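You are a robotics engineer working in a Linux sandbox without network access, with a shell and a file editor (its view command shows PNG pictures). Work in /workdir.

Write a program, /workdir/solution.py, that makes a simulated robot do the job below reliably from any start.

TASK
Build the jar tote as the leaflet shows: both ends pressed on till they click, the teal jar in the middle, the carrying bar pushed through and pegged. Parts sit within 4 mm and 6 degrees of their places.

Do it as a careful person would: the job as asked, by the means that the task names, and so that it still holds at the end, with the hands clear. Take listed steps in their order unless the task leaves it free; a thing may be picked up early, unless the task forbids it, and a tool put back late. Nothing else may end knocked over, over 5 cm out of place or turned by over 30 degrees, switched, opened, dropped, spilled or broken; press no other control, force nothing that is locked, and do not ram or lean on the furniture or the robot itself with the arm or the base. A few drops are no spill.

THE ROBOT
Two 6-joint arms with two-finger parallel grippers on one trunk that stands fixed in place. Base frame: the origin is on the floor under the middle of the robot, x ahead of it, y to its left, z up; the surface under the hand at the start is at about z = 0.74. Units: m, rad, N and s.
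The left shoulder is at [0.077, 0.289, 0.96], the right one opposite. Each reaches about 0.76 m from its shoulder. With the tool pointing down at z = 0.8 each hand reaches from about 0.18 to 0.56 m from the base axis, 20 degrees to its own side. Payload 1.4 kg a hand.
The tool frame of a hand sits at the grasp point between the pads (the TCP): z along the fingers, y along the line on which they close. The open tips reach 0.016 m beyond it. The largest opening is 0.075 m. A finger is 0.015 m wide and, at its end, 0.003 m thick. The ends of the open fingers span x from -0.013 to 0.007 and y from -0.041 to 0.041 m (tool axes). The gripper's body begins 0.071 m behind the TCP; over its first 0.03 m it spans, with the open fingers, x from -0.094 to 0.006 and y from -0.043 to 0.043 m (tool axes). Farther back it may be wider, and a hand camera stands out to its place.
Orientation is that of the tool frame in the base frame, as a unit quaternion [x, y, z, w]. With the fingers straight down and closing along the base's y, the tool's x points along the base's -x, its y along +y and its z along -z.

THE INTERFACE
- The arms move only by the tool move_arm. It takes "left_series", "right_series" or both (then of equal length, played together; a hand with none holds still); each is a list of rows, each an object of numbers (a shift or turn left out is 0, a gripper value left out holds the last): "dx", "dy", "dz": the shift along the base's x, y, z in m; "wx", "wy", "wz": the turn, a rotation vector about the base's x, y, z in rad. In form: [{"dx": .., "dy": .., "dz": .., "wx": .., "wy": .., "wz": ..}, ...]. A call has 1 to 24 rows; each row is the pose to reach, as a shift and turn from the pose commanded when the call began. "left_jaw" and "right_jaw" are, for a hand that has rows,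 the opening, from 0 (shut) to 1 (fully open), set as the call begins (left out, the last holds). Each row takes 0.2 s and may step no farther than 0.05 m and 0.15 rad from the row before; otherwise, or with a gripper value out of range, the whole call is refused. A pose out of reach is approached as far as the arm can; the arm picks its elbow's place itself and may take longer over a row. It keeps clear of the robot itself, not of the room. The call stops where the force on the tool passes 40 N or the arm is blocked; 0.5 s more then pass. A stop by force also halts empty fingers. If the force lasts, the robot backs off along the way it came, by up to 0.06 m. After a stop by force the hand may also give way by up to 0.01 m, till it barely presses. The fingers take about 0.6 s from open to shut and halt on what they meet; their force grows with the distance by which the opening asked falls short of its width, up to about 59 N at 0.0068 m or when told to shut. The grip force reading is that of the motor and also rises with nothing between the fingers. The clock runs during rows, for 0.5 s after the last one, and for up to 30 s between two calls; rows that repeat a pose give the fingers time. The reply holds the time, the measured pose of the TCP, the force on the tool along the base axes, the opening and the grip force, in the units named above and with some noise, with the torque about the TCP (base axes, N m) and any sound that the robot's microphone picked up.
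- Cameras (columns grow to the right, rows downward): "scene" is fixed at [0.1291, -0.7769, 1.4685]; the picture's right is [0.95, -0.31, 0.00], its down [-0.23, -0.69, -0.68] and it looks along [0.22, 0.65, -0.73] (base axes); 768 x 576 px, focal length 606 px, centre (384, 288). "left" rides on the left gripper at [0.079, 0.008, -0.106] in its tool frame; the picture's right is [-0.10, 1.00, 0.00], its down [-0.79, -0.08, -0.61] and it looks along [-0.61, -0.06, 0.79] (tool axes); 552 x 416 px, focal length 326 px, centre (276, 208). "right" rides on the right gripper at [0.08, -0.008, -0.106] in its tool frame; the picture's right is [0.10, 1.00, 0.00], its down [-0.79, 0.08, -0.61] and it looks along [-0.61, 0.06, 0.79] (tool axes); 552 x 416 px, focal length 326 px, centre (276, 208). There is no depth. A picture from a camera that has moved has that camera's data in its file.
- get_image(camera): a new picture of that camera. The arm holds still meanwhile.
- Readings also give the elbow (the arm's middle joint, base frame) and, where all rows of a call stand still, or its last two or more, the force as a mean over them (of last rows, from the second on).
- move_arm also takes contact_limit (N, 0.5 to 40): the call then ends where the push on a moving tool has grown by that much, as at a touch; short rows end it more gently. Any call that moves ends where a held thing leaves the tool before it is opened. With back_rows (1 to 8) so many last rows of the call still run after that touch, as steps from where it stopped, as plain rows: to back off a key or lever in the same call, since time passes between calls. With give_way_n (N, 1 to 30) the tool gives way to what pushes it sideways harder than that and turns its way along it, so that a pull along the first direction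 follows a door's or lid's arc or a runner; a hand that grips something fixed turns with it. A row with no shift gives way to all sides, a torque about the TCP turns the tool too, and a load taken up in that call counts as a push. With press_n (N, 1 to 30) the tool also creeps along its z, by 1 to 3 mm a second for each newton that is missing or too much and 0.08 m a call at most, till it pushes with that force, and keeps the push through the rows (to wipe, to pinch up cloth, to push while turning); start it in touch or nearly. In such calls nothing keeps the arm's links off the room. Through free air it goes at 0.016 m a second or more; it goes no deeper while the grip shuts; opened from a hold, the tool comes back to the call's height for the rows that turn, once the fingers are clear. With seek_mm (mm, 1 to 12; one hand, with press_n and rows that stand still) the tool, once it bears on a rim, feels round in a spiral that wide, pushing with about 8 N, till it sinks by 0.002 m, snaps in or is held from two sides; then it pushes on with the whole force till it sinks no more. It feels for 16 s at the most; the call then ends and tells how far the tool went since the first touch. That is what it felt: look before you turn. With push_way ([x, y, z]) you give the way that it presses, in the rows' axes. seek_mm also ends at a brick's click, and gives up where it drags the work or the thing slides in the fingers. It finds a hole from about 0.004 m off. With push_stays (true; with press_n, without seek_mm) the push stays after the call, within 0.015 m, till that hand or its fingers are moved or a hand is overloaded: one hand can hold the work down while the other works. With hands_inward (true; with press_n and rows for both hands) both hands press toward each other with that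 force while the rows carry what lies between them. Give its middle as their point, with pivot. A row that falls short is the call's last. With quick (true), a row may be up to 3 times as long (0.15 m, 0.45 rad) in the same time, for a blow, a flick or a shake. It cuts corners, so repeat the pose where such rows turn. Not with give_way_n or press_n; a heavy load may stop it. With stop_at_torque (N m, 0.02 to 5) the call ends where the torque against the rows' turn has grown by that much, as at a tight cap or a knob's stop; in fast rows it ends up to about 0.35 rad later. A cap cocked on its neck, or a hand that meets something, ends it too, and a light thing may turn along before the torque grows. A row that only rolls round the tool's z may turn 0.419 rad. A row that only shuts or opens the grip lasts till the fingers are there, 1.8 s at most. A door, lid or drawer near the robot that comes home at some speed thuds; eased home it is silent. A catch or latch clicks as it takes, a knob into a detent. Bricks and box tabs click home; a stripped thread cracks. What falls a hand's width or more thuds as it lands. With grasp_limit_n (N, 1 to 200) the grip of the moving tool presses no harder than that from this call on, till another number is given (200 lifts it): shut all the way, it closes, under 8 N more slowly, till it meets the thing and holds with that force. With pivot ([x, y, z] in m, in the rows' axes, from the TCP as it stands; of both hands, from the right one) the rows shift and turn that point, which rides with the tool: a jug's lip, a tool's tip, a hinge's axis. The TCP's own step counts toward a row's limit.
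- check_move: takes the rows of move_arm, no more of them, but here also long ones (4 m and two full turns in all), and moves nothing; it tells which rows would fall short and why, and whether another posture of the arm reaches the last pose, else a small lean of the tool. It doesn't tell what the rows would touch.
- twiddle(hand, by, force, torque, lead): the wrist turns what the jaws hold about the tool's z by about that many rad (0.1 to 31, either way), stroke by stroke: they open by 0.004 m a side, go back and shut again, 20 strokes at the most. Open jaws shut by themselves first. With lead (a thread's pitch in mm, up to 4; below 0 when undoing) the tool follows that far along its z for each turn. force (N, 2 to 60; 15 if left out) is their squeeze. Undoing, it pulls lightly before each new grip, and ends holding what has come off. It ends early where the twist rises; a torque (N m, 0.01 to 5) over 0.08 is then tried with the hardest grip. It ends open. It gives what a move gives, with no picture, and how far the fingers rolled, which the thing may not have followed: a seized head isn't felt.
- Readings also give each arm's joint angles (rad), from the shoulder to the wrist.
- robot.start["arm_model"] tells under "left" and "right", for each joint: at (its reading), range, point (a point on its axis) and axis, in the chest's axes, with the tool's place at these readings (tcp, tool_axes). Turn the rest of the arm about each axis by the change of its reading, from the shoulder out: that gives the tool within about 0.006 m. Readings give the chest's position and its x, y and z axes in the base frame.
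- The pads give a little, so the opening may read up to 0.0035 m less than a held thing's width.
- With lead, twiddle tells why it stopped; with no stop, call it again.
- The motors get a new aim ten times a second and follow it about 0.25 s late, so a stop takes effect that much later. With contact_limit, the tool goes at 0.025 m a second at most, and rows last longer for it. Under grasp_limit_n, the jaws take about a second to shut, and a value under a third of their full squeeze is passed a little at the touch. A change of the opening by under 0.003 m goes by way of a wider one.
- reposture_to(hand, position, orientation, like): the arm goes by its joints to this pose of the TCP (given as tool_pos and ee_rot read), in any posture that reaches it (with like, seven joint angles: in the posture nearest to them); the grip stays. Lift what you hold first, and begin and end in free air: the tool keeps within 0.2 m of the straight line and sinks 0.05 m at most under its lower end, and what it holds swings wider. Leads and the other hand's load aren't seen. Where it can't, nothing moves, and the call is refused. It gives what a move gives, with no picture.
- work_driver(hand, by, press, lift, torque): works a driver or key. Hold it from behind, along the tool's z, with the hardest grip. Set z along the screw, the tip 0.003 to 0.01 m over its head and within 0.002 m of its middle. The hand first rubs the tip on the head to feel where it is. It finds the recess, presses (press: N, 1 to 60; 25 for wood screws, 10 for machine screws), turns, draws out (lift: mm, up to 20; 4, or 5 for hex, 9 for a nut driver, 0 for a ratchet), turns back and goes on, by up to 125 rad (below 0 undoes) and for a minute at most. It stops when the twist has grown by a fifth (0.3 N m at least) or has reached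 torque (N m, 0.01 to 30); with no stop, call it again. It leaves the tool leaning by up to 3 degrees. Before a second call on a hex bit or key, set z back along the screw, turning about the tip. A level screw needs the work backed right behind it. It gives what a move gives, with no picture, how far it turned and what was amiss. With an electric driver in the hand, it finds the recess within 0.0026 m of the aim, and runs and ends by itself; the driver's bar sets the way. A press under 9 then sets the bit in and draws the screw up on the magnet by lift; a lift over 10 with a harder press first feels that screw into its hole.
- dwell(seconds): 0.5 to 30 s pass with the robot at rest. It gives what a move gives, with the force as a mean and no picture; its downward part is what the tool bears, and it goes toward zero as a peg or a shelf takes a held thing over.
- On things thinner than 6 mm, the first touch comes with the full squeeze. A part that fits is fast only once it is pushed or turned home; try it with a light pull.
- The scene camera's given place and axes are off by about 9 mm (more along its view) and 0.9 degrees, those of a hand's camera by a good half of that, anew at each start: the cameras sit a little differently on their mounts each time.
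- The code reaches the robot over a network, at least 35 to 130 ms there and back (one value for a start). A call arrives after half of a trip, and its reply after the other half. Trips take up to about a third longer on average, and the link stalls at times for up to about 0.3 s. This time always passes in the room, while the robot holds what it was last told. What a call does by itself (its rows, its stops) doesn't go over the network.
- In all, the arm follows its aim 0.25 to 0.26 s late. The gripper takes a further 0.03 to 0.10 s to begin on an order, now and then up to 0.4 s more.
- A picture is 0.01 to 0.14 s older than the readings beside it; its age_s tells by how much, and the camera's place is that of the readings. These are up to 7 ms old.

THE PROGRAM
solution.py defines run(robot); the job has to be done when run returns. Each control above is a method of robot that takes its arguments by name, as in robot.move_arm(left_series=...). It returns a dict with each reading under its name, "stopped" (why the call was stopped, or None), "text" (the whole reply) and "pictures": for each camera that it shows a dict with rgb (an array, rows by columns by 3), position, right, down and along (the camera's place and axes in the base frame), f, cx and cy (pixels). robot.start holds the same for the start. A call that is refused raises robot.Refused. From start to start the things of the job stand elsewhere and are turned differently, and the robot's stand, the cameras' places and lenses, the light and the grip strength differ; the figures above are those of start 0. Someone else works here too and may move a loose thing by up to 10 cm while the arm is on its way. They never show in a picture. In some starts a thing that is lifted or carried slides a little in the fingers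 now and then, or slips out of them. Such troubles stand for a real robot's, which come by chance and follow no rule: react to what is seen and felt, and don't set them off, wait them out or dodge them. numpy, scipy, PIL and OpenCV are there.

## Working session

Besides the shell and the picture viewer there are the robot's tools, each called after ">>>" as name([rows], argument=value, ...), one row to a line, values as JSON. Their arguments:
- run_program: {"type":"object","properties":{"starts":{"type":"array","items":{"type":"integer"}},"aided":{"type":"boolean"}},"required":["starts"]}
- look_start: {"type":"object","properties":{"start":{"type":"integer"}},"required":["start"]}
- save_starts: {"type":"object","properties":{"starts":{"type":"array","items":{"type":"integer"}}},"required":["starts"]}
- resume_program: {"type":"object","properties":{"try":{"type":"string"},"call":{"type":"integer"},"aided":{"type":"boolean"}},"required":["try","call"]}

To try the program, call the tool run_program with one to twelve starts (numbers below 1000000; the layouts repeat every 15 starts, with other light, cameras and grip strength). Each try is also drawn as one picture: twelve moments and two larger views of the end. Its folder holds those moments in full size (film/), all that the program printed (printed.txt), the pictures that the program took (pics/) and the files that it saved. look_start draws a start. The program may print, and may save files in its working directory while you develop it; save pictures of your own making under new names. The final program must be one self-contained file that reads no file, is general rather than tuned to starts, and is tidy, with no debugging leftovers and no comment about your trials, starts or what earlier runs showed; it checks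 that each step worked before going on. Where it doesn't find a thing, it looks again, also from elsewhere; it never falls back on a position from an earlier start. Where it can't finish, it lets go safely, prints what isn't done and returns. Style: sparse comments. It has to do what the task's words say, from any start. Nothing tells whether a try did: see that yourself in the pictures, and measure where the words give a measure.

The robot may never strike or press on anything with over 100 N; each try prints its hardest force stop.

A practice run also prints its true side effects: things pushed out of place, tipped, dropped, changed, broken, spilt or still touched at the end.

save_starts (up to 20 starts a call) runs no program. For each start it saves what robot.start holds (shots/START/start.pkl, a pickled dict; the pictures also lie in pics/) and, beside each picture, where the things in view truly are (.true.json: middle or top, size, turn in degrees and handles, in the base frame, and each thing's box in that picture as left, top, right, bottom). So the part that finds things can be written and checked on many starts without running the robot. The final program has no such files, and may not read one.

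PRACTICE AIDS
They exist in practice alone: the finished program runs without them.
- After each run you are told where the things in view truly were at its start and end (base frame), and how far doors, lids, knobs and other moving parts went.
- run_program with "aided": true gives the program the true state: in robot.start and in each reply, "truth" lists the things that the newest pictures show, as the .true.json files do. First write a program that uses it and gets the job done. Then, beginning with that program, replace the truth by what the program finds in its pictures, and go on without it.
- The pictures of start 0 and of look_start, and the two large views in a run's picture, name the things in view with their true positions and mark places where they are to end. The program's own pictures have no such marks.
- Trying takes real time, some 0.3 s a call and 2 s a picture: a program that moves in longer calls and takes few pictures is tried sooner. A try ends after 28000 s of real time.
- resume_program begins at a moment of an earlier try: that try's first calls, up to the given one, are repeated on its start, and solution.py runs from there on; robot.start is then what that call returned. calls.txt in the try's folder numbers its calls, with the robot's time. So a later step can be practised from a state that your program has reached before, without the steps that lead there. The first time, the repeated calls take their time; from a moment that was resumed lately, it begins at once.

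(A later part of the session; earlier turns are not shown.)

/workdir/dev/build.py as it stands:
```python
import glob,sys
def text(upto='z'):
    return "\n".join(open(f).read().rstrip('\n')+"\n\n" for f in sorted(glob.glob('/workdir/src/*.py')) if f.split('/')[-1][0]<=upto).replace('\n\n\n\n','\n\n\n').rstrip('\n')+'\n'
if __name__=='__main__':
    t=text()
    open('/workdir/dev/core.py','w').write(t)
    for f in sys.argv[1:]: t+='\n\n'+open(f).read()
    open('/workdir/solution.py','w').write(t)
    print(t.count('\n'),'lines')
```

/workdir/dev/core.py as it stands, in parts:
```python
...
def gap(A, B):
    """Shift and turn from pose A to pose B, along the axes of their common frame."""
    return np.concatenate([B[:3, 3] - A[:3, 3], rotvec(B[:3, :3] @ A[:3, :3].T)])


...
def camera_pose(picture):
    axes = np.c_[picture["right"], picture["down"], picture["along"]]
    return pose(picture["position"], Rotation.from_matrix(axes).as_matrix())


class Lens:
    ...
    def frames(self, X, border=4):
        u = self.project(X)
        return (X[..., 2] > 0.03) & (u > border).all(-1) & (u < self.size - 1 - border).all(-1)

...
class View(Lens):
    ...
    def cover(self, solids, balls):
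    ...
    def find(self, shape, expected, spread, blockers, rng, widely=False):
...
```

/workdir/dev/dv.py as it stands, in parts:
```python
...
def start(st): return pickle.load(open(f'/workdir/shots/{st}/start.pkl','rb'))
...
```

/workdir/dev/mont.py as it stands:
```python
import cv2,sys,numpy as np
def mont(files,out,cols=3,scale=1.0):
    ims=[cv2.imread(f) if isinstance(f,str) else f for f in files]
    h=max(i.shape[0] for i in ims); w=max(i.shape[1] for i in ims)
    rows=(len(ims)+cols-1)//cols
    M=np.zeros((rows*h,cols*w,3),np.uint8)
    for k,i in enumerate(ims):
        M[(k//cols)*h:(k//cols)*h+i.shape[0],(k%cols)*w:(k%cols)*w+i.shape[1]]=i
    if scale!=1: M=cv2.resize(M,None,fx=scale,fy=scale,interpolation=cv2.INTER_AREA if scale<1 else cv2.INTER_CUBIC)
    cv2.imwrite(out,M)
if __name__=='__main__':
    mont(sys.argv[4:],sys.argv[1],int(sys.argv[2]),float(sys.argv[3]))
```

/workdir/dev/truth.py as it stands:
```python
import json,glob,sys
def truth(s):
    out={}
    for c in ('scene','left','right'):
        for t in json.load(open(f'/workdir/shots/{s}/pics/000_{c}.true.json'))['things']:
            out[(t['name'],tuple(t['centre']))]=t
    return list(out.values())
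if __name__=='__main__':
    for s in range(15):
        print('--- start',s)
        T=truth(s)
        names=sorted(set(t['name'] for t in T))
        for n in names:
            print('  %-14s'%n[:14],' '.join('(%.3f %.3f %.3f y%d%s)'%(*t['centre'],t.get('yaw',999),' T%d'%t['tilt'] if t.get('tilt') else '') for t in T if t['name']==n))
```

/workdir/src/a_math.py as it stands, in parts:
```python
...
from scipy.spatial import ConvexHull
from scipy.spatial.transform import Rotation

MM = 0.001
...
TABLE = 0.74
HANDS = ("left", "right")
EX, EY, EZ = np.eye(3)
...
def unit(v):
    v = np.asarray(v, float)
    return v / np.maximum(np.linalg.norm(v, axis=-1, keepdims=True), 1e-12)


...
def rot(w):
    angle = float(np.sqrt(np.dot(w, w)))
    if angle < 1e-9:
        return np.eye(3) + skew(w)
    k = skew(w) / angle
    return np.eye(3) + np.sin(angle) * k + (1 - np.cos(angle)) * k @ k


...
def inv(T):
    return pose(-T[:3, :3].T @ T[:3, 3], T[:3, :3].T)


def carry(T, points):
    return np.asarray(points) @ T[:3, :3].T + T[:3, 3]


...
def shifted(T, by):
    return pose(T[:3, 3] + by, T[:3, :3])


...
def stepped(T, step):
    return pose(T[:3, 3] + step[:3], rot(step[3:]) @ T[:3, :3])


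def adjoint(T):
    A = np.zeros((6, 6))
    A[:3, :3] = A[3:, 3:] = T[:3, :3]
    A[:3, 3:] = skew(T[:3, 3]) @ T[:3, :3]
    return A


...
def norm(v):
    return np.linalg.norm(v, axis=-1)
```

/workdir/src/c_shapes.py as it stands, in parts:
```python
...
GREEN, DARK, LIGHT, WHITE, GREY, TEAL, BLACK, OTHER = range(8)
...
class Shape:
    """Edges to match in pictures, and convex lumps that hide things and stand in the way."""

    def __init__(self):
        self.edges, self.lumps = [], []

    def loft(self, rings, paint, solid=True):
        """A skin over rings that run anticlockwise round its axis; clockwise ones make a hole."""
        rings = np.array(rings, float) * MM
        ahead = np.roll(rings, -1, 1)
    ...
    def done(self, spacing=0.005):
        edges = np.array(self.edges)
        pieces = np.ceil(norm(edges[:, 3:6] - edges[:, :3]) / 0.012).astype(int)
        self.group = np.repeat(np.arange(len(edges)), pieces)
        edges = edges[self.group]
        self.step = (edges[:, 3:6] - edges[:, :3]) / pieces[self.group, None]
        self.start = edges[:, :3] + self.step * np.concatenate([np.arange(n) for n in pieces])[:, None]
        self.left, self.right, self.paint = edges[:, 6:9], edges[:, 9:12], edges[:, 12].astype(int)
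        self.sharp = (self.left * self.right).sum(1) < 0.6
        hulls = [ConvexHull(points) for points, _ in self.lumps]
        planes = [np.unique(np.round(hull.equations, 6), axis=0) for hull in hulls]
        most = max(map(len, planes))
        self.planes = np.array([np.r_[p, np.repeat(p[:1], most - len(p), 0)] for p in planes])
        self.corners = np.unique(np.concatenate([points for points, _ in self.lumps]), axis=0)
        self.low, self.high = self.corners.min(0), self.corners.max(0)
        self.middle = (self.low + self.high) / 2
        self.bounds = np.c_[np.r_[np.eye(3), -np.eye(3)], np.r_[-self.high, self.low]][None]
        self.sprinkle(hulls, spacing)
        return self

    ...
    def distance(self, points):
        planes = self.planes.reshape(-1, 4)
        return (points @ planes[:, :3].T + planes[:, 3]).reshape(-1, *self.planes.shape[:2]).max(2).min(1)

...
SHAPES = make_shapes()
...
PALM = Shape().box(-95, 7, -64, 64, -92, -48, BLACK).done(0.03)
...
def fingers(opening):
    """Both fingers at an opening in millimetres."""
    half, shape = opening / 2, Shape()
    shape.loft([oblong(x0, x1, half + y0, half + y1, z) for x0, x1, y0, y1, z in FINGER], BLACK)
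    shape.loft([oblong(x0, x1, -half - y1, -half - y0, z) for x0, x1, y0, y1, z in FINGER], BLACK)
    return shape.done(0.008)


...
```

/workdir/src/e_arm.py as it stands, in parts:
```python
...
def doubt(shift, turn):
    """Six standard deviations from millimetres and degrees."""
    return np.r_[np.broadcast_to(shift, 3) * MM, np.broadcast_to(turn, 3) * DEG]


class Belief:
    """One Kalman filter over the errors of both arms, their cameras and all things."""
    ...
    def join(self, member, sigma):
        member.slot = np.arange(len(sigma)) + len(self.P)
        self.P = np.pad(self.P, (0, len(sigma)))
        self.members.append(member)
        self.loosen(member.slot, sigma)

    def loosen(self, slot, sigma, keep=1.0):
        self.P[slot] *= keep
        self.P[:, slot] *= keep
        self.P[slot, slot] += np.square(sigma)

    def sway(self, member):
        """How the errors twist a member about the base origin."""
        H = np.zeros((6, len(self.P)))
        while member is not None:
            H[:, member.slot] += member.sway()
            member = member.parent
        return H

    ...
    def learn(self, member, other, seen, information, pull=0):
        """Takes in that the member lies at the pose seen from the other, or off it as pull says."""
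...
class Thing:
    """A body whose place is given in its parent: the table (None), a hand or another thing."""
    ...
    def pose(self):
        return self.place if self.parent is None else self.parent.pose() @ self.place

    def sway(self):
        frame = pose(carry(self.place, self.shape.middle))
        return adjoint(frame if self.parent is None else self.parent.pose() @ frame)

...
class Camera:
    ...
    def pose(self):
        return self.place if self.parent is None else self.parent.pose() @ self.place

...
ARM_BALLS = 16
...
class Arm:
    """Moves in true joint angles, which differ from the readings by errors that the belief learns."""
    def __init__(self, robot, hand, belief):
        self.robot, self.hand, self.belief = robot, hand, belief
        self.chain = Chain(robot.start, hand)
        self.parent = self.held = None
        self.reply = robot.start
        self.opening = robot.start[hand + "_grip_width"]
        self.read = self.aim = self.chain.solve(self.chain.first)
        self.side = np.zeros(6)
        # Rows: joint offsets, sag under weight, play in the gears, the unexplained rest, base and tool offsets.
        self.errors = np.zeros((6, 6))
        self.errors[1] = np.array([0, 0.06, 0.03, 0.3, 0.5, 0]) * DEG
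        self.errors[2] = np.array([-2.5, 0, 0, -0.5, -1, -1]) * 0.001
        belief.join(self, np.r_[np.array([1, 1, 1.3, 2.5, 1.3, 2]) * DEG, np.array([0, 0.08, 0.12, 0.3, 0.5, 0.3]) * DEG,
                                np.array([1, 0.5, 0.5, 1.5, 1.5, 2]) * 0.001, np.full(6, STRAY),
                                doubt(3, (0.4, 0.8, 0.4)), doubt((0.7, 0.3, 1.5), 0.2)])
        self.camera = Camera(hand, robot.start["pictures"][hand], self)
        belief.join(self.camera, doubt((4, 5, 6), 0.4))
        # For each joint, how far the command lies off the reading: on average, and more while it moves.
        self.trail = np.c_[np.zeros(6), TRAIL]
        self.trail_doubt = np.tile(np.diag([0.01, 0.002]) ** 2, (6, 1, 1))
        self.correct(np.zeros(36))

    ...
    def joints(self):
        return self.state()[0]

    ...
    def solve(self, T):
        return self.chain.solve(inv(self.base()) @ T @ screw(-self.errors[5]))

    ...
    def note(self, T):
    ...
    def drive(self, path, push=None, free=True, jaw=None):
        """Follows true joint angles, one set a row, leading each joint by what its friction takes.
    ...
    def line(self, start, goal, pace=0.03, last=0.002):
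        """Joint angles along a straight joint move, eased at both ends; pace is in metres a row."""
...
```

```bash
cd /workdir; cat > src/f_world.py <<'EOF'
# ---------------------------------------------------------------- the room: looking and moving in it

FAR = 0.04
PLATFORM = Shape().box(-200, 150, -450, 450, 0, 122, BLACK).done(0.1)
LEAFLET = Shape().loft([[(0, y, 0), (200, y, 275), (300, y, 0)] for y in (-330, 330)], WHITE).done(0.1)
WALL = Shape().box(-500, 1000, 0, 300, 0, 900, WHITE).done(0.3)
CLEAR_SIGHT = unit((-0.32, 0, 1))


class Trouble(Exception):
    pass


def sound(found):
    return found.count >= 10 and found.support > 0.5 and found.support + found.colour > 1.0


class World:
    def __init__(self, robot):
        self.robot, self.belief, self.rng = robot, Belief(), np.random.default_rng(1)
        self.arms = [Arm(robot, hand, self.belief) for hand in HANDS]
        self.scene = Camera("scene", robot.start["pictures"]["scene"])
        self.belief.join(self.scene, doubt((7, 7, 12), 0.8))
        self.things = []
        self.wall, self.leaflet = 0.44, (0.6, -0.07)

    def other(self, arm):
        return self.arms[arm is self.arms[0]]

    def add(self, kind, place, sigma):
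        thing = Thing(kind, SHAPES[kind], place)
        self.belief.join(thing, sigma)
        self.things.append(thing)
        return thing

    def robot_parts(self, camera, eye, q=None):
        """The solids and balls of the robot as a camera at the pose eye has them."""
        solids, balls, back = [], [], inv(eye)
        for arm in self.arms:
            own = arm is camera.parent
            tool = inv(camera.place) if own else back @ arm.pose()
            solids += [(fingers(round(arm.opening / MM)), tool, MM), (PALM, tool, 2 * MM)]
            if not own:
                balls.append(arm.balls(arm.joints()[None], arm.opening)[0, :ARM_BALLS + 9])
        balls = np.concatenate(balls)
        return solids, np.c_[carry(back, balls[:, :3]), balls[:, 3]]

    def blockers(self, thing, eye, parts):
        """What may hide a thing from a camera at the pose eye."""
        back = inv(eye)
        solids = parts[0] + [(other.shape, back @ other.pose(), 0.7 * MM) for other in self.things if other is not thing]
        centres = np.array([carry(T, shape.middle) for shape, T, _ in solids + [(thing.shape, back @ thing.pose(), 0)]])
        radii = np.array([shape.radius for shape, _, _ in solids] + [thing.shape.radius + 0.02])
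        cones = np.arcsin(np.minimum(radii / norm(centres), 1)) + np.pi * (radii > norm(centres))
        apart = np.arccos(np.clip(unit(centres) @ unit(centres[-1]), -1, 1))
        near = (apart < cones + cones[-1]) & (norm(centres) - radii < norm(centres[-1]) + radii[-1])
        return [solid for solid, keep in zip(solids, near) if keep], parts[1]

    def picture(self, camera):
        picture = self.robot.get_image(camera=camera.name)["pictures"][camera.name]
        if camera.parent is not None:
            camera.parent.note(camera_pose(picture) @ inv(camera.given))
        view = View(picture, camera.table)
        camera.table = view.table
        view.cover(*self.robot_parts(camera, camera.pose()))
        return view

    def slack(self, thing):
        """How far a thing may have gone unnoticed, along its parent's axes."""
        if thing.parent is None:
            return doubt((8, 8, 0), (0, 0, 6))
        return doubt((5, 0.3, 5), (0.5, 6, 0.5)) if thing.parent in self.arms else doubt(2, 2)

    def blur(self, thing, camera, information):
        """The share of a sighting that is left when the shape itself is a little unsure."""
        frame = adjoint(inv(camera) @ thing.pose() @ pose(thing.shape.middle))
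        sigma = 0.12 * MM * np.r_[np.ones(3), np.ones(3) / thing.shape.radius]
        return np.linalg.inv(np.eye(6) + information @ (frame * sigma ** 2) @ frame.T)

    def sight(self, view, camera, thing, keen=False):
        """Looks for one thing where it is expected. None if it is out of sight, else whether it is there."""
        eye = camera.pose()
        expected = inv(eye) @ thing.pose()
        if view.frames(carry(expected, thing.shape.probes)).sum() < 4:
            return None
        blockers = self.blockers(thing, eye, self.robot_parts(camera, eye))
        spread = self.belief.spread(thing, camera)
        found = view.find(thing.shape, expected, spread, blockers, self.rng)
        if found.count < 14:
            return None
        if keen or not sound(found):
            slack = adjoint(inv(eye)) @ thing.sway() * self.slack(thing)
            wide = view.find(thing.shape, expected, spread + slack @ slack.T, blockers, self.rng)
            if sound(wide) and (wide.support - found.support) * min(wide.count, found.count) > 5 \
                    and wide.count > 0.6 * found.count:
                self.belief.loosen(thing.slot, self.slack(thing))
                found = wide
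        if not sound(found):
            return False
        share = self.blur(thing, eye, found.information)
        self.belief.loosen(thing.slot, self.slack(thing) / 120)
        self.belief.learn(thing, camera, found.pose, share @ found.information, share @ found.pull)
        return True

    def look(self, camera, *focus, everything=False):
        """Takes a picture and corrects the belief by it; returns the things that it confirms."""
        view, seen = self.picture(camera), []
        middle = [carry(thing.pose(), thing.shape.middle) for thing in focus]
        for thing in sorted(self.things, key=lambda thing: -len(thing.shape.dots) - 1e5 * (thing.kind == "floor")):
            near = any(norm(carry(thing.pose(), thing.shape.middle) - at) < 0.08 + thing.shape.radius for at in middle)
            if everything or near:
                there = self.sight(view, camera, thing, thing in focus)
                if there is not None:
                    thing.misses = 0 if there else thing.misses + 1
                if there:
                    seen.append(thing)
        return seen

    def see_fingers(self, arm, view):
        """The fingers in their own camera's picture tell how it sits on the hand."""
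        shape = fingers(round(arm.opening / MM))
        spread = self.belief.spread(arm, arm.camera)
        found = view.find(shape, inv(arm.camera.place), spread, ([], np.zeros((0, 4))), self.rng, widely=True)
        if found.support > 0.6:
            self.belief.learn(arm, arm.camera, found.pose, found.information / 2, found.pull / 2)

    def aimed(self, arm, eye, target, roll=0.0):
        """The tool pose that puts a hand's camera at eye, with the target clear of the fingers."""
        sight = unit(np.subtract(target, eye))
        side = unit(np.cross(EZ, sight) + 0.3 * np.cross(EZ, unit(target - arm.chain.points[0])))
        side = rot(sight * roll) @ unit(side - sight * (side @ sight))
        R = np.c_[np.cross(side, sight), side, sight] @ np.array([np.cross(EY, CLEAR_SIGHT), EY, CLEAR_SIGHT])
        return pose(eye - R @ arm.camera.place[:3, 3], R)

    def clearance(self, arm, q, opening, skip=(), load=None, lofty=False, moved=None):
        """The least distance from an arm and its load to all else, for each row of joint angles."""
        balls = arm.balls(q, opening)
        balls[:, :ARM_BALLS, 3] += 0.008
        if load is not None:
            tools = arm.tool(q) @ load.place
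            probes = load.shape.probes @ tools[:, :3, :3].transpose(0, 2, 1) + tools[:, None, :3, 3]
            own = norm(probes[:, :, None] - balls[:, None, :12, :3]) - balls[:, None, :12, 3]
            balls = np.concatenate([balls, np.dstack([probes, np.zeros(probes.shape[:2])])], 1)
        points, radius = balls[..., :3].reshape(-1, 3), balls[..., 3].ravel()
        height = points[:, 2] - radius - TABLE
        room = np.minimum(0.28 * height if lofty else height + 0.003, FAR)
        if load is not None:
            room.reshape(len(q), -1)[:, -1] = np.minimum(own.min((1, 2)) + 0.01, room.reshape(len(q), -1)[:, -1])
        solids = [(thing.shape, (moved or {}).get(thing, thing.pose())) for thing in self.things
                  if thing not in skip and thing.parent is not arm]
        solids += [(PLATFORM, pose(TABLE * EZ)), (WALL, pose((0, self.wall, TABLE))),
                   (LEAFLET, pose((*self.leaflet, TABLE)))]
        for shape, T in solids:
            corners = carry(T, shape.corners)
            near = np.nonzero(height + TABLE < corners[:, 2].max() + FAR)[0]
            local = carry(inv(T), points[near])
            box = norm(np.maximum(np.maximum(shape.low - local, local - shape.high), 0))
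            close = box - radius[near] < room[near]
            if close.any():
                near, box = near[close], box[close]
                apart = shape.distance(local[close])
                room[near] = np.minimum(room[near], np.where(box > 0, np.maximum(apart, box), apart) - radius[near])
        other = self.other(arm)
        theirs = other.balls((moved or {}).get(other, other.joints())[None], other.opening)[0]
        for group in np.split(theirs, [6, 12, ARM_BALLS + 5]):
            centre = group[:, :3].mean(0)
            near = np.nonzero(norm(points - centre) - radius < (norm(group[:, :3] - centre) + group[:, 3]).max() + FAR)[0]
            apart = (cdist(points[near], group[:, :3]) - group[:, 3]).min(1)
            room[near] = np.minimum(room[near], apart - radius[near] - 0.012)
        return room.reshape(len(q), -1).min(1)

    def stations(self, arm, ends):
        """Joint angles to travel by: raised and drawn-back copies of the ends, and poses all over the table."""
        base, poses = arm.chain.points[0], []
        for T in arm.tool(ends):
            inward = unit((base - T[:3, 3]) * (1, 1, 0))
            poses += [shifted(T, up * EZ + back * inward) for up in (0.04, 0.08, 0.13, 0.2) for back in (0, 0.04, 0.1)]
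            poses += [shifted(T, -back * T[:3, 2]) for back in (0.04, 0.1)]
            poses += [stepped(T, self.rng.normal(size=6) * doubt(40, 12) + np.r_[0.07 * EZ, 0, 0, 0]) for _ in range(12)]
        for _ in range(90):
            turn, out, high, lean, spin = self.rng.uniform((-1.3, 0.2, 0.93, 0, -2), (1.3, 0.45, 1.15, 1.1, 2))
            R = rot(EZ * turn) @ rot(-EY * lean) @ rot(EZ * spin) @ arm.chain.home[:3, :3]
            poses.append(pose((base[0] + out * np.cos(turn), base[1] + out * np.sin(turn), high), R))
        q = arm.solve(np.array(poses))
        q = np.r_[q, ends[0] + np.array([[1, 0, 0, 0, 0, 0], [0, 0, 0, 0, 0, 1], [1, 0, 0, 0, 0, 1]]) * (ends[1] - ends[0])]
        return q[arm.room(q) > 0.04]

    def route(self, arm, goal, opening):
        """Joint angles to pass on the way to the goal; the margin asked for grows away from both ends."""
        ends = np.array([arm.joints(), goal])
        scale = np.array([0.4, 0.4, 0.35, 0.22, 0.2, 0.15])

        def spare(q):
            return self.clearance(arm, q, opening, load=arm.held, lofty=True)

        def clear(q, margin):
            allowed = (least + 5 * margin * cdist(q * scale, ends * scale)).min(1)
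            return spare(q) >= np.minimum(margin, allowed)

        def passable(a, b, margin):
            count = int(norm((b - a) * scale) / 0.012) + 2
            return clear(np.linspace(a, b, count + 1)[1:-1], margin).all()

        least = np.minimum(spare(ends), 0.02) - 0.0025
        if passable(*ends, 0.025):
            return ends
        for margin in (0.025, 0.016, 0.016, 0.009, 0.009):
            nodes = self.stations(arm, ends)
            nodes = np.r_[ends, nodes[clear(nodes, margin)]]
            cost, known = cdist(nodes * scale, nodes * scale) + 0.06, set()
            for _ in range(120):
                before = dijkstra(cost, indices=1, return_predecessors=True)[1]
                if before[0] < 0:
                    break
                way = [0]
                while way[-1] != 1:
                    way.append(before[way[-1]])
                for a, b in zip(way, way[1:]):
                    if (a, b) not in known and not passable(nodes[a], nodes[b], margin):
                        cost[a, b] = cost[b, a] = 0
                        break
                    known.add((a, b))
                else:
                    return nodes[way]
        return None

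    def go(self, arm, goal, jaw=None):
        """Takes an arm through free air to the joint angles; the other one makes way if it must."""
        opening = arm.opening if jaw is None else jaw
        way = self.route(arm, goal, opening)
        if way is None and abs(self.other(arm).joints() - self.other(arm).rest).max() > 0.1:
            self.park(self.other(arm))
            way = self.route(arm, goal, opening)
        if way is None:
            raise Trouble(f"no way for the {arm.hand} arm")
        legs = [arm.line(a, b, last=0.008) for a, b in zip(way[:-2], way[1:-1])] + [arm.line(*way[-2:])]
        if not arm.drive(np.concatenate(legs), jaw=jaw):
            raise Trouble(f"the {arm.hand} arm was stopped: {arm.reply['stopped']}")

    def park(self, arm):
        if abs(arm.joints() - arm.rest).max() > 0.1:
            if self.route(arm, arm.rest, arm.opening) is None:
                raise Trouble(f"the {arm.hand} arm is hemmed in")
            self.go(arm, arm.rest)
EOF
python - <<'EOF'
p='src/a_math.py'; s=open(p).read()
s=s.replace('from scipy.spatial.transform','from scipy.spatial.distance import cdist\nfrom scipy.spatial.transform')
open(p,'w').write(s)
p='src/c_shapes.py'; s=open(p).read()
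s=s.replace('''        self.middle = (self.low + self.high) / 2
''','''        self.middle, self.radius = (self.low + self.high) / 2, norm(self.high - self.low) / 2
''')
open(p,'w').write(s)
p='src/e_arm.py'; s=open(p).read()
s=s.replace('''        self.side = np.zeros(6)
''','''        self.side = np.zeros(6)
        self.rest = np.array([-0.25 if hand == "left" else -0.35, -0.35, 0.45, -0.5, 0, 0])
''')
open(p,'w').write(s)
EOF
python dev/build.py; cd dev; cat > t1.py <<'EOF'
from dv import *
import time
class R: start=start(0)
w=World(R)
for arm in w.arms:
    print(arm.hand,'rest',arm.tool(arm.rest)[:3,3],arm.tool(arm.rest)[:3,2],w.clearance(arm,arm.rest[None],.075))
    for y in ((.27,.08) if arm.hand=='left' else (-.36,-.12)):
      for ex,ez in ((.17,1.12),(.2,1.12),(.25,1.15),(.3,1.2)):
        out=[]
        for tx in (.26,.3,.42,.56):
            T=w.aimed(arm,np.array([ex,y,ez]),np.array([tx,y,TABLE])); q=arm.solve(T)
            out.append('%5.2f %5.3f z%.2f|'%(arm.room(q),w.clearance(arm,np.nan_to_num(q)[None],.075)[0],T[2,3]))
        print(y,ex,ez,*out)
EOF
python t1.py
```

```text
1114 lines
left rest [0.29 0.24 1.  ] [ 0.38 -0.1  -0.92] [0.04]
0.27 0.17 1.12  0.04 0.038 z1.01|  0.08 0.038 z1.02|  0.20 0.038 z1.04|  0.32 0.038 z1.06|
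0.27 0.2 1.12  0.01 0.038 z1.00|  0.06 0.038 z1.01|  0.20 0.038 z1.03|  0.33 0.038 z1.06|
0.27 0.25 1.15 -0.21 0.038 z1.03| -0.16 0.038 z1.03| -0.01 0.038 z1.05|  0.16 0.038 z1.08|
0.27 0.3 1.2 -0.62 0.038 z1.07| -0.59 0.038 z1.07| -0.49 0.038 z1.09| -0.30 0.038 z1.11|
0.08 0.17 1.12 -0.07 -0.021 z1.01| -0.02 -0.009 z1.01|  0.09 0.023 z1.04|  0.19 0.038 z1.06|
0.08 0.2 1.12 -0.15 -0.037 z1.00| -0.08 -0.019 z1.01|  0.06 0.012 z1.03|  0.19 0.029 z1.06|
0.08 0.25 1.15 -0.56 -0.060 z1.03| -0.48 -0.041 z1.03| -0.25 0.001 z1.05| -0.05 0.011 z1.08|
0.08 0.3 1.2 -1.00 0.038 z1.07| -1.00 0.038 z1.07| -1.00 0.038 z1.09| -1.00 0.038 z1.11|
right rest [ 0.28 -0.38  1.  ] [ 0.37 -0.13 -0.92] [0.04]
-0.36 0.17 1.12  0.04 0.038 z1.01|  0.09 0.038 z1.01|  0.21 0.038 z1.04|  0.32 0.038 z1.06|
-0.36 0.2 1.12  0.01 0.038 z1.00|  0.06 0.038 z1.01|  0.20 0.038 z1.03|  0.33 0.038 z1.06|
-0.36 0.25 1.15 -0.21 0.038 z1.02| -0.16 0.038 z1.03| -0.01 0.038 z1.05|  0.16 0.038 z1.07|
-0.36 0.3 1.2 -0.63 0.038 z1.07| -0.61 0.038 z1.07| -0.49 0.038 z1.09| -0.30 0.038 z1.11|
-0.12 0.17 1.12 -0.01 0.033 z1.01|  0.04 0.038 z1.01|  0.15 0.038 z1.04|  0.24 0.038 z1.06|
-0.12 0.2 1.12 -0.07 0.008 z1.00| -0.01 0.028 z1.01|  0.12 0.038 z1.03|  0.25 0.038 z1.06|
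-0.12 0.25 1.15 -0.36 -0.023 z1.02| -0.30 0.009 z1.03| -0.13 0.038 z1.05|  0.04 0.038 z1.07|
-0.12 0.3 1.2 -1.00 0.038 z1.07| -1.00 0.038 z1.07| -1.00 0.038 z1.09| -1.00 0.038 z1.11|
```

```bash
cd /workdir; df -h /workdir | tail -1; python - <<'EOF'
p='src/e_arm.py'; s=open(p).read()
s=s.replace('np.array([-0.25 if hand == "left" else -0.35, -0.35, 0.45, -0.5, 0, 0])','np.array([0 if hand == "left" else -0.8, -0.35, 0.45, -0.5, 0, 0])')
open(p,'w').write(s)
EOF
python dev/build.py; cd dev; cat > t1.py <<'EOF'
from dv import *
import time
class R: start=start(0)
w=World(R)
arm=w.arms[0]
for ex,ez,tx in ((.17,1.11,.26),(.2,1.12,.41),(.26,1.12,.56)):
    T=w.aimed(arm,np.array([ex,.3,ez]),np.array([tx,.3,TABLE])); q=arm.solve(T); print(q,T[:3,3],arm.room(q))
EOF
python t1.py
cat > rec.py <<'EOF'
import pickle,cv2,numpy as np
def pack(r):
    r=dict(r); r.pop('text',None)
    if r.get('pictures'):
        r['pictures']={c:dict(p,rgb=cv2.imencode('.png',p['rgb'],[cv2.IMWRITE_PNG_COMPRESSION,1])[1]) for c,p in r['pictures'].items()}
    return r
def unpack(r):
    r=dict(r)
    if r.get('pictures'): r['pictures']={c:dict(p,rgb=cv2.imdecode(p['rgb'],1)) for c,p in r['pictures'].items()}
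    return r
class Rec:
    def __init__(s,robot,path='rec.pkl'):
        s.r=robot; s.start=robot.start; s.Refused=robot.Refused; s.f=open(path,'wb'); s.put('start',{},robot.start); s.n=0
    def put(s,name,a,r): pickle.dump((name,a,pack(r)),s.f); s.f.flush()
    def __getattr__(s,name):
        def call(**a):
            r=getattr(s.r,name)(**a); s.put(name,a,r); s.n+=1; s.last=r; return r
        return call
def load(path):
    f=open(path,'rb'); out=[]
    while True:
        try: out.append(pickle.load(f))
        except EOFError: return out
class Replay:
    class Refused(Exception): pass
    def __init__(s,path):
        s.log=load(path); s.start=unpack(s.log[0][2]); s.i=1; s.last=s.start; s.moved={}
    def move_arm(s,**a):
        h='left' if 'left_series' in a else 'right'
        if s.log[s.i][0]=='move_arm' and h+'_series' in s.log[s.i][1]: s.moved[h]=s.log[s.i][2]; s.i+=1
        return dict(s.moved.get(h,s.start),text='',stopped=s.moved.get(h,{}).get('stopped'))
    def get_image(s,camera):
        while s.log[s.i][0]!='get_image' or s.log[s.i][1]['camera']!=camera: s.i+=1
        s.i+=1; s.last=unpack(s.log[s.i-1][2]); return s.last
EOF
```

```text
/dev/vda        252G  2.5G   79G   4% /
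1114 lines
[-0.03 -0.11  0.3  -0.12 -0.    0.03] [0.24 0.29 1.  ] 0.083959121147404
[-0.03 -0.12  0.14 -0.22  0.01  0.03] [0.3  0.29 1.03] 0.18671319328483071
[-0.03  0.02 -0.04 -0.34  0.01  0.02] [0.37 0.29 1.05] 0.30261340694266914
```

```bash
cd /workdir; cat > dev/x_survey.py <<'EOF'
def run(robot):
    import sys,time; sys.path.insert(0,'/workdir/dev')
    from rec import Rec
    np.set_printoptions(precision=1,suppress=True,linewidth=200)
    robot=Rec(robot); w=World(robot)
    P=[(-0.11,0.3,-0.14),(-0.12,0.14,-0.22),(0.02,-0.04,-0.34)]
    for arm in w.arms:
        v=View(robot.start['pictures'][arm.hand],arm.camera.table); w.see_fingers(arm,v)
    w.picture(w.scene)
    left,right=w.arms
    w.go(left,left.rest,jaw=0.02)
    for arm,turns in ((right,(0.6,-0.25)),(left,(-0.7,0.0))):
        for k,turn in enumerate(turns):
            for p in P[::1-2*k]:
                g=np.r_[turn,p,0,0]; t=time.process_time()
                w.go(arm,g,jaw=0.02)
                print(arm.hand,(arm.joints()-g)*1000,gap(arm.pose(),arm.tool(g))*1000,arm.trail[:,0]*1000,arm.trail[:,1]*1000,'%.2f'%(time.process_time()-t))
                v=w.picture(arm.camera)
            if k==0: w.see_fingers(arm,v)
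        w.park(arm); w.picture(w.scene)
    print(robot.n,robot.last['time'] if 'time' in robot.last else '')
EOF
python dev/build.py dev/x_survey.py
```

```text
1137 lines
```

>>> run_program(starts=[0], aided=true)

```text
start 0: the program ran to its end; ended at 43 s after 30 calls; force stops 0; side effects: none; picture: runs/011_start0/film.png
truly, at the start (base frame, m): tote floor middle [0.384, -0.024, 0.751], turned -91.0 degrees; turned peg middle [0.24, -0.507, 0.766], turned 113.0 degrees; turned peg middle [0.31, -0.492, 0.766], turned 152.0 degrees; side slat middle [0.481, -0.038, 0.754], turned -93.0 degrees; side slat middle [0.293, 0.004, 0.754], turned -90.0 degrees; side slat middle [0.237, 0.205, 0.754], turned -94.0 degrees; side slat middle [0.396, 0.268, 0.754], turned 96.0 degrees; painted jar middle [0.447, -0.324, 0.77], turned -41.0 degrees; painted jar middle [0.257, -0.313, 0.77], turned 3.0 degrees; painted jar middle [0.33, -0.315, 0.77], turned -101.0 degrees; carrying bar middle [0.402, -0.235, 0.748], turned -5.0 degrees; tote end middle [0.519, 0.258, 0.833], turned -99.0 degrees; tote end middle [0.508, 0.189, 0.833], turned -99.0 degrees; slotted stand middle [0.513, 0.224, 0.758], turned -99.0 degrees; peg block middle [0.295, -0.405, 0.754], turned -90.0 degrees; leaflet middle [0.713, 0.013, 0.873], turned -87.0 degrees
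truly, at the end (base frame, m): tote floor middle [0.384, -0.024, 0.751], turned -91.0 degrees; turned peg middle [0.24, -0.507, 0.766], turned 113.0 degrees; turned peg middle [0.31, -0.492, 0.766], turned 152.0 degrees; side slat middle [0.481, -0.038, 0.754], turned -93.0 degrees; side slat middle [0.293, 0.004, 0.754], turned -90.0 degrees; side slat middle [0.237, 0.205, 0.754], turned -94.0 degrees; side slat middle [0.396, 0.268, 0.754], turned 96.0 degrees; painted jar middle [0.447, -0.324, 0.77], turned -41.0 degrees; painted jar middle [0.257, -0.313, 0.77], turned 3.0 degrees; painted jar middle [0.33, -0.315, 0.77], turned -101.0 degrees; carrying bar middle [0.402, -0.235, 0.748], turned -5.0 degrees; tote end middle [0.519, 0.258, 0.833], turned -99.0 degrees; tote end middle [0.508, 0.189, 0.833], turned -99.0 degrees; peg block middle [0.295, -0.405, 0.754], turned -90.0 degrees; small pink t-shirt middle [0.372, -0.606, 0.766]; slotted stand middle [0.513, 0.224, 0.758], turned -99.0 degrees
right [ 1.8 -6.7  6.8 -1.  -6.8  0. ] [ 0.8  1.5  0.3  5.   4.6 -2.2] [-1.7  6.  -6.1  1.   6.2 -0. ] [ 5.4 13.3  9.3  8.   7.8  7. ] 0.01
right [-0.7 -0.3 -8.   2.8 12.3  0. ] [  0.4  -2.   -2.1 -13.   -2.3  -1.7] [-1.7  6.1 -2.  -0.4 -0.2 -0. ] [ 5.4 13.3  7.6  8.6  5.1  7. ] 0.01
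right [-2.1 10.8  2.2 -2.5  3.5  0.4] [ -1.   -0.6   3.7   3.3 -10.5   0.5] [-1.7  0.9 -2.9  0.7 -1.7 -0. ] [ 5.4 10.8  7.8  8.4  5.5  7. ] 0.01
right [  2.3  -1.7  -6.3   3.4 -14.1  -7.2] [ 0.2  1.3 -2.2 11.5  1.9  9.5] [-3.3  2.2 -2.9  0.7  9.  -0. ] [ 5.7 10.7  7.8  8.4  5.1  7. ] 0.01
right [-5.  -2.3  4.2 -3.2 10.8  5.3] [ 0.1 -0.4  0.5 -8.9  3.6 -2.3] [-3.3  3.3 -6.   3.1  3.4 -4.4] [ 5.7 10.6  7.5  8.6  3.7  7. ] 0.01
right [-1.4 13.4 -4.2  2.2  2.4 -4.8] [ -1.   -0.1   1.3  -4.9 -10.5   6.3] [-2.6 -2.7 -4.   2.   2.4 -2. ] [5.9 8.5 7.6 8.5 3.9 5.9] 0.01
left [  2.   11.3  -2.3   1.  -16.5   9.3] [  1.3   2.6   1.4   5.7 -18.  -12.2] [-2.3 -4.9  1.6 -1.8  4.7  2. ] [ 5.7 12.   9.2  7.9  5.7  6.9] 0.01
left [-3.9 -8.   2.2 -1.   6.4  0.1] [ 0.5 -0.6 -1.2 -0.3  9.2  2.5] [-2.3 -1.2  0.6 -1.3  1.7  1.9] [ 5.7 10.5  9.3  7.7  4.5  6.9] 0.01
left [-0.2  0.9 -0.   1.8  0.4 -1.3] [ 0.2 -0.3  0.3 -2.4 -1.5  1.3] [-2.2 -1.6  0.6 -2.   1.5  1.9] [ 5.8 10.4  9.3  7.8  4.5  6.9] 0.01
left [-3.1  0.1 -6.3  2.7  3.2  0.1] [-0.5  0.4 -1.7 -3.   3.5  1.9] [ 0.  -1.6  0.6 -2.   1.5  1.9] [ 5.9 10.4  9.3  7.8  4.5  6.9] 0.01
left [ 1.1 -3.2  3.1 -1.1  0.4  1.9] [ 0.6 -0.2  0.1 -0.   1.2 -3. ] [-0.5  0.6 -1.5 -1.1  1.5  1.9] [ 5.9 10.2  9.   7.9  4.5  6.9] 0.01
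left [ 1.   7.1  0.6 -0.9  0.7 -8. ] [-0.3 -0.6  1.3 -0.3 -6.8  7.1] [-0.5 -2.7 -1.8 -0.7  1.5  8.3] [5.9 9.4 8.9 8.  4.5 7. ] 0.01
30
```

```bash
cd /workdir; sed -i '/print(/d' dev/x_survey.py; python dev/build.py dev/x_survey.py; cd dev; cat > show.py <<'EOF'
import sys; from rec import *; from mont import mont
L=[unpack(r) for n,a,r in load(sys.argv[1]) if n=='get_image']
idx=[int(i) for i in sys.argv[3:]] or range(len(L))
ims=[]
for i in idx:
    (c,p),=L[i]['pictures'].items(); im=p['rgb'][:,:,::-1]
    im=im[::-1,::-1] if c!='scene' else im
    s=int(sys.argv[2]); im=cv2.resize(im,(s,s*3//4),interpolation=cv2.INTER_AREA).copy(); cv2.putText(im,f'{i} {c}',(4,14),0,.45,(0,255,255),1); ims.append(im)
n=max(1,min(len(ims),1700//s))
while len(ims)%n: ims.append(ims[0]*0)
cv2.imwrite('/workdir/dev/m1.png',np.vstack([np.hstack(ims[i:i+n]) for i in range(0,len(ims),n)]))
EOF
python show.py ../runs/011_start0/rec.pkl 400
```

```text
1135 lines
```

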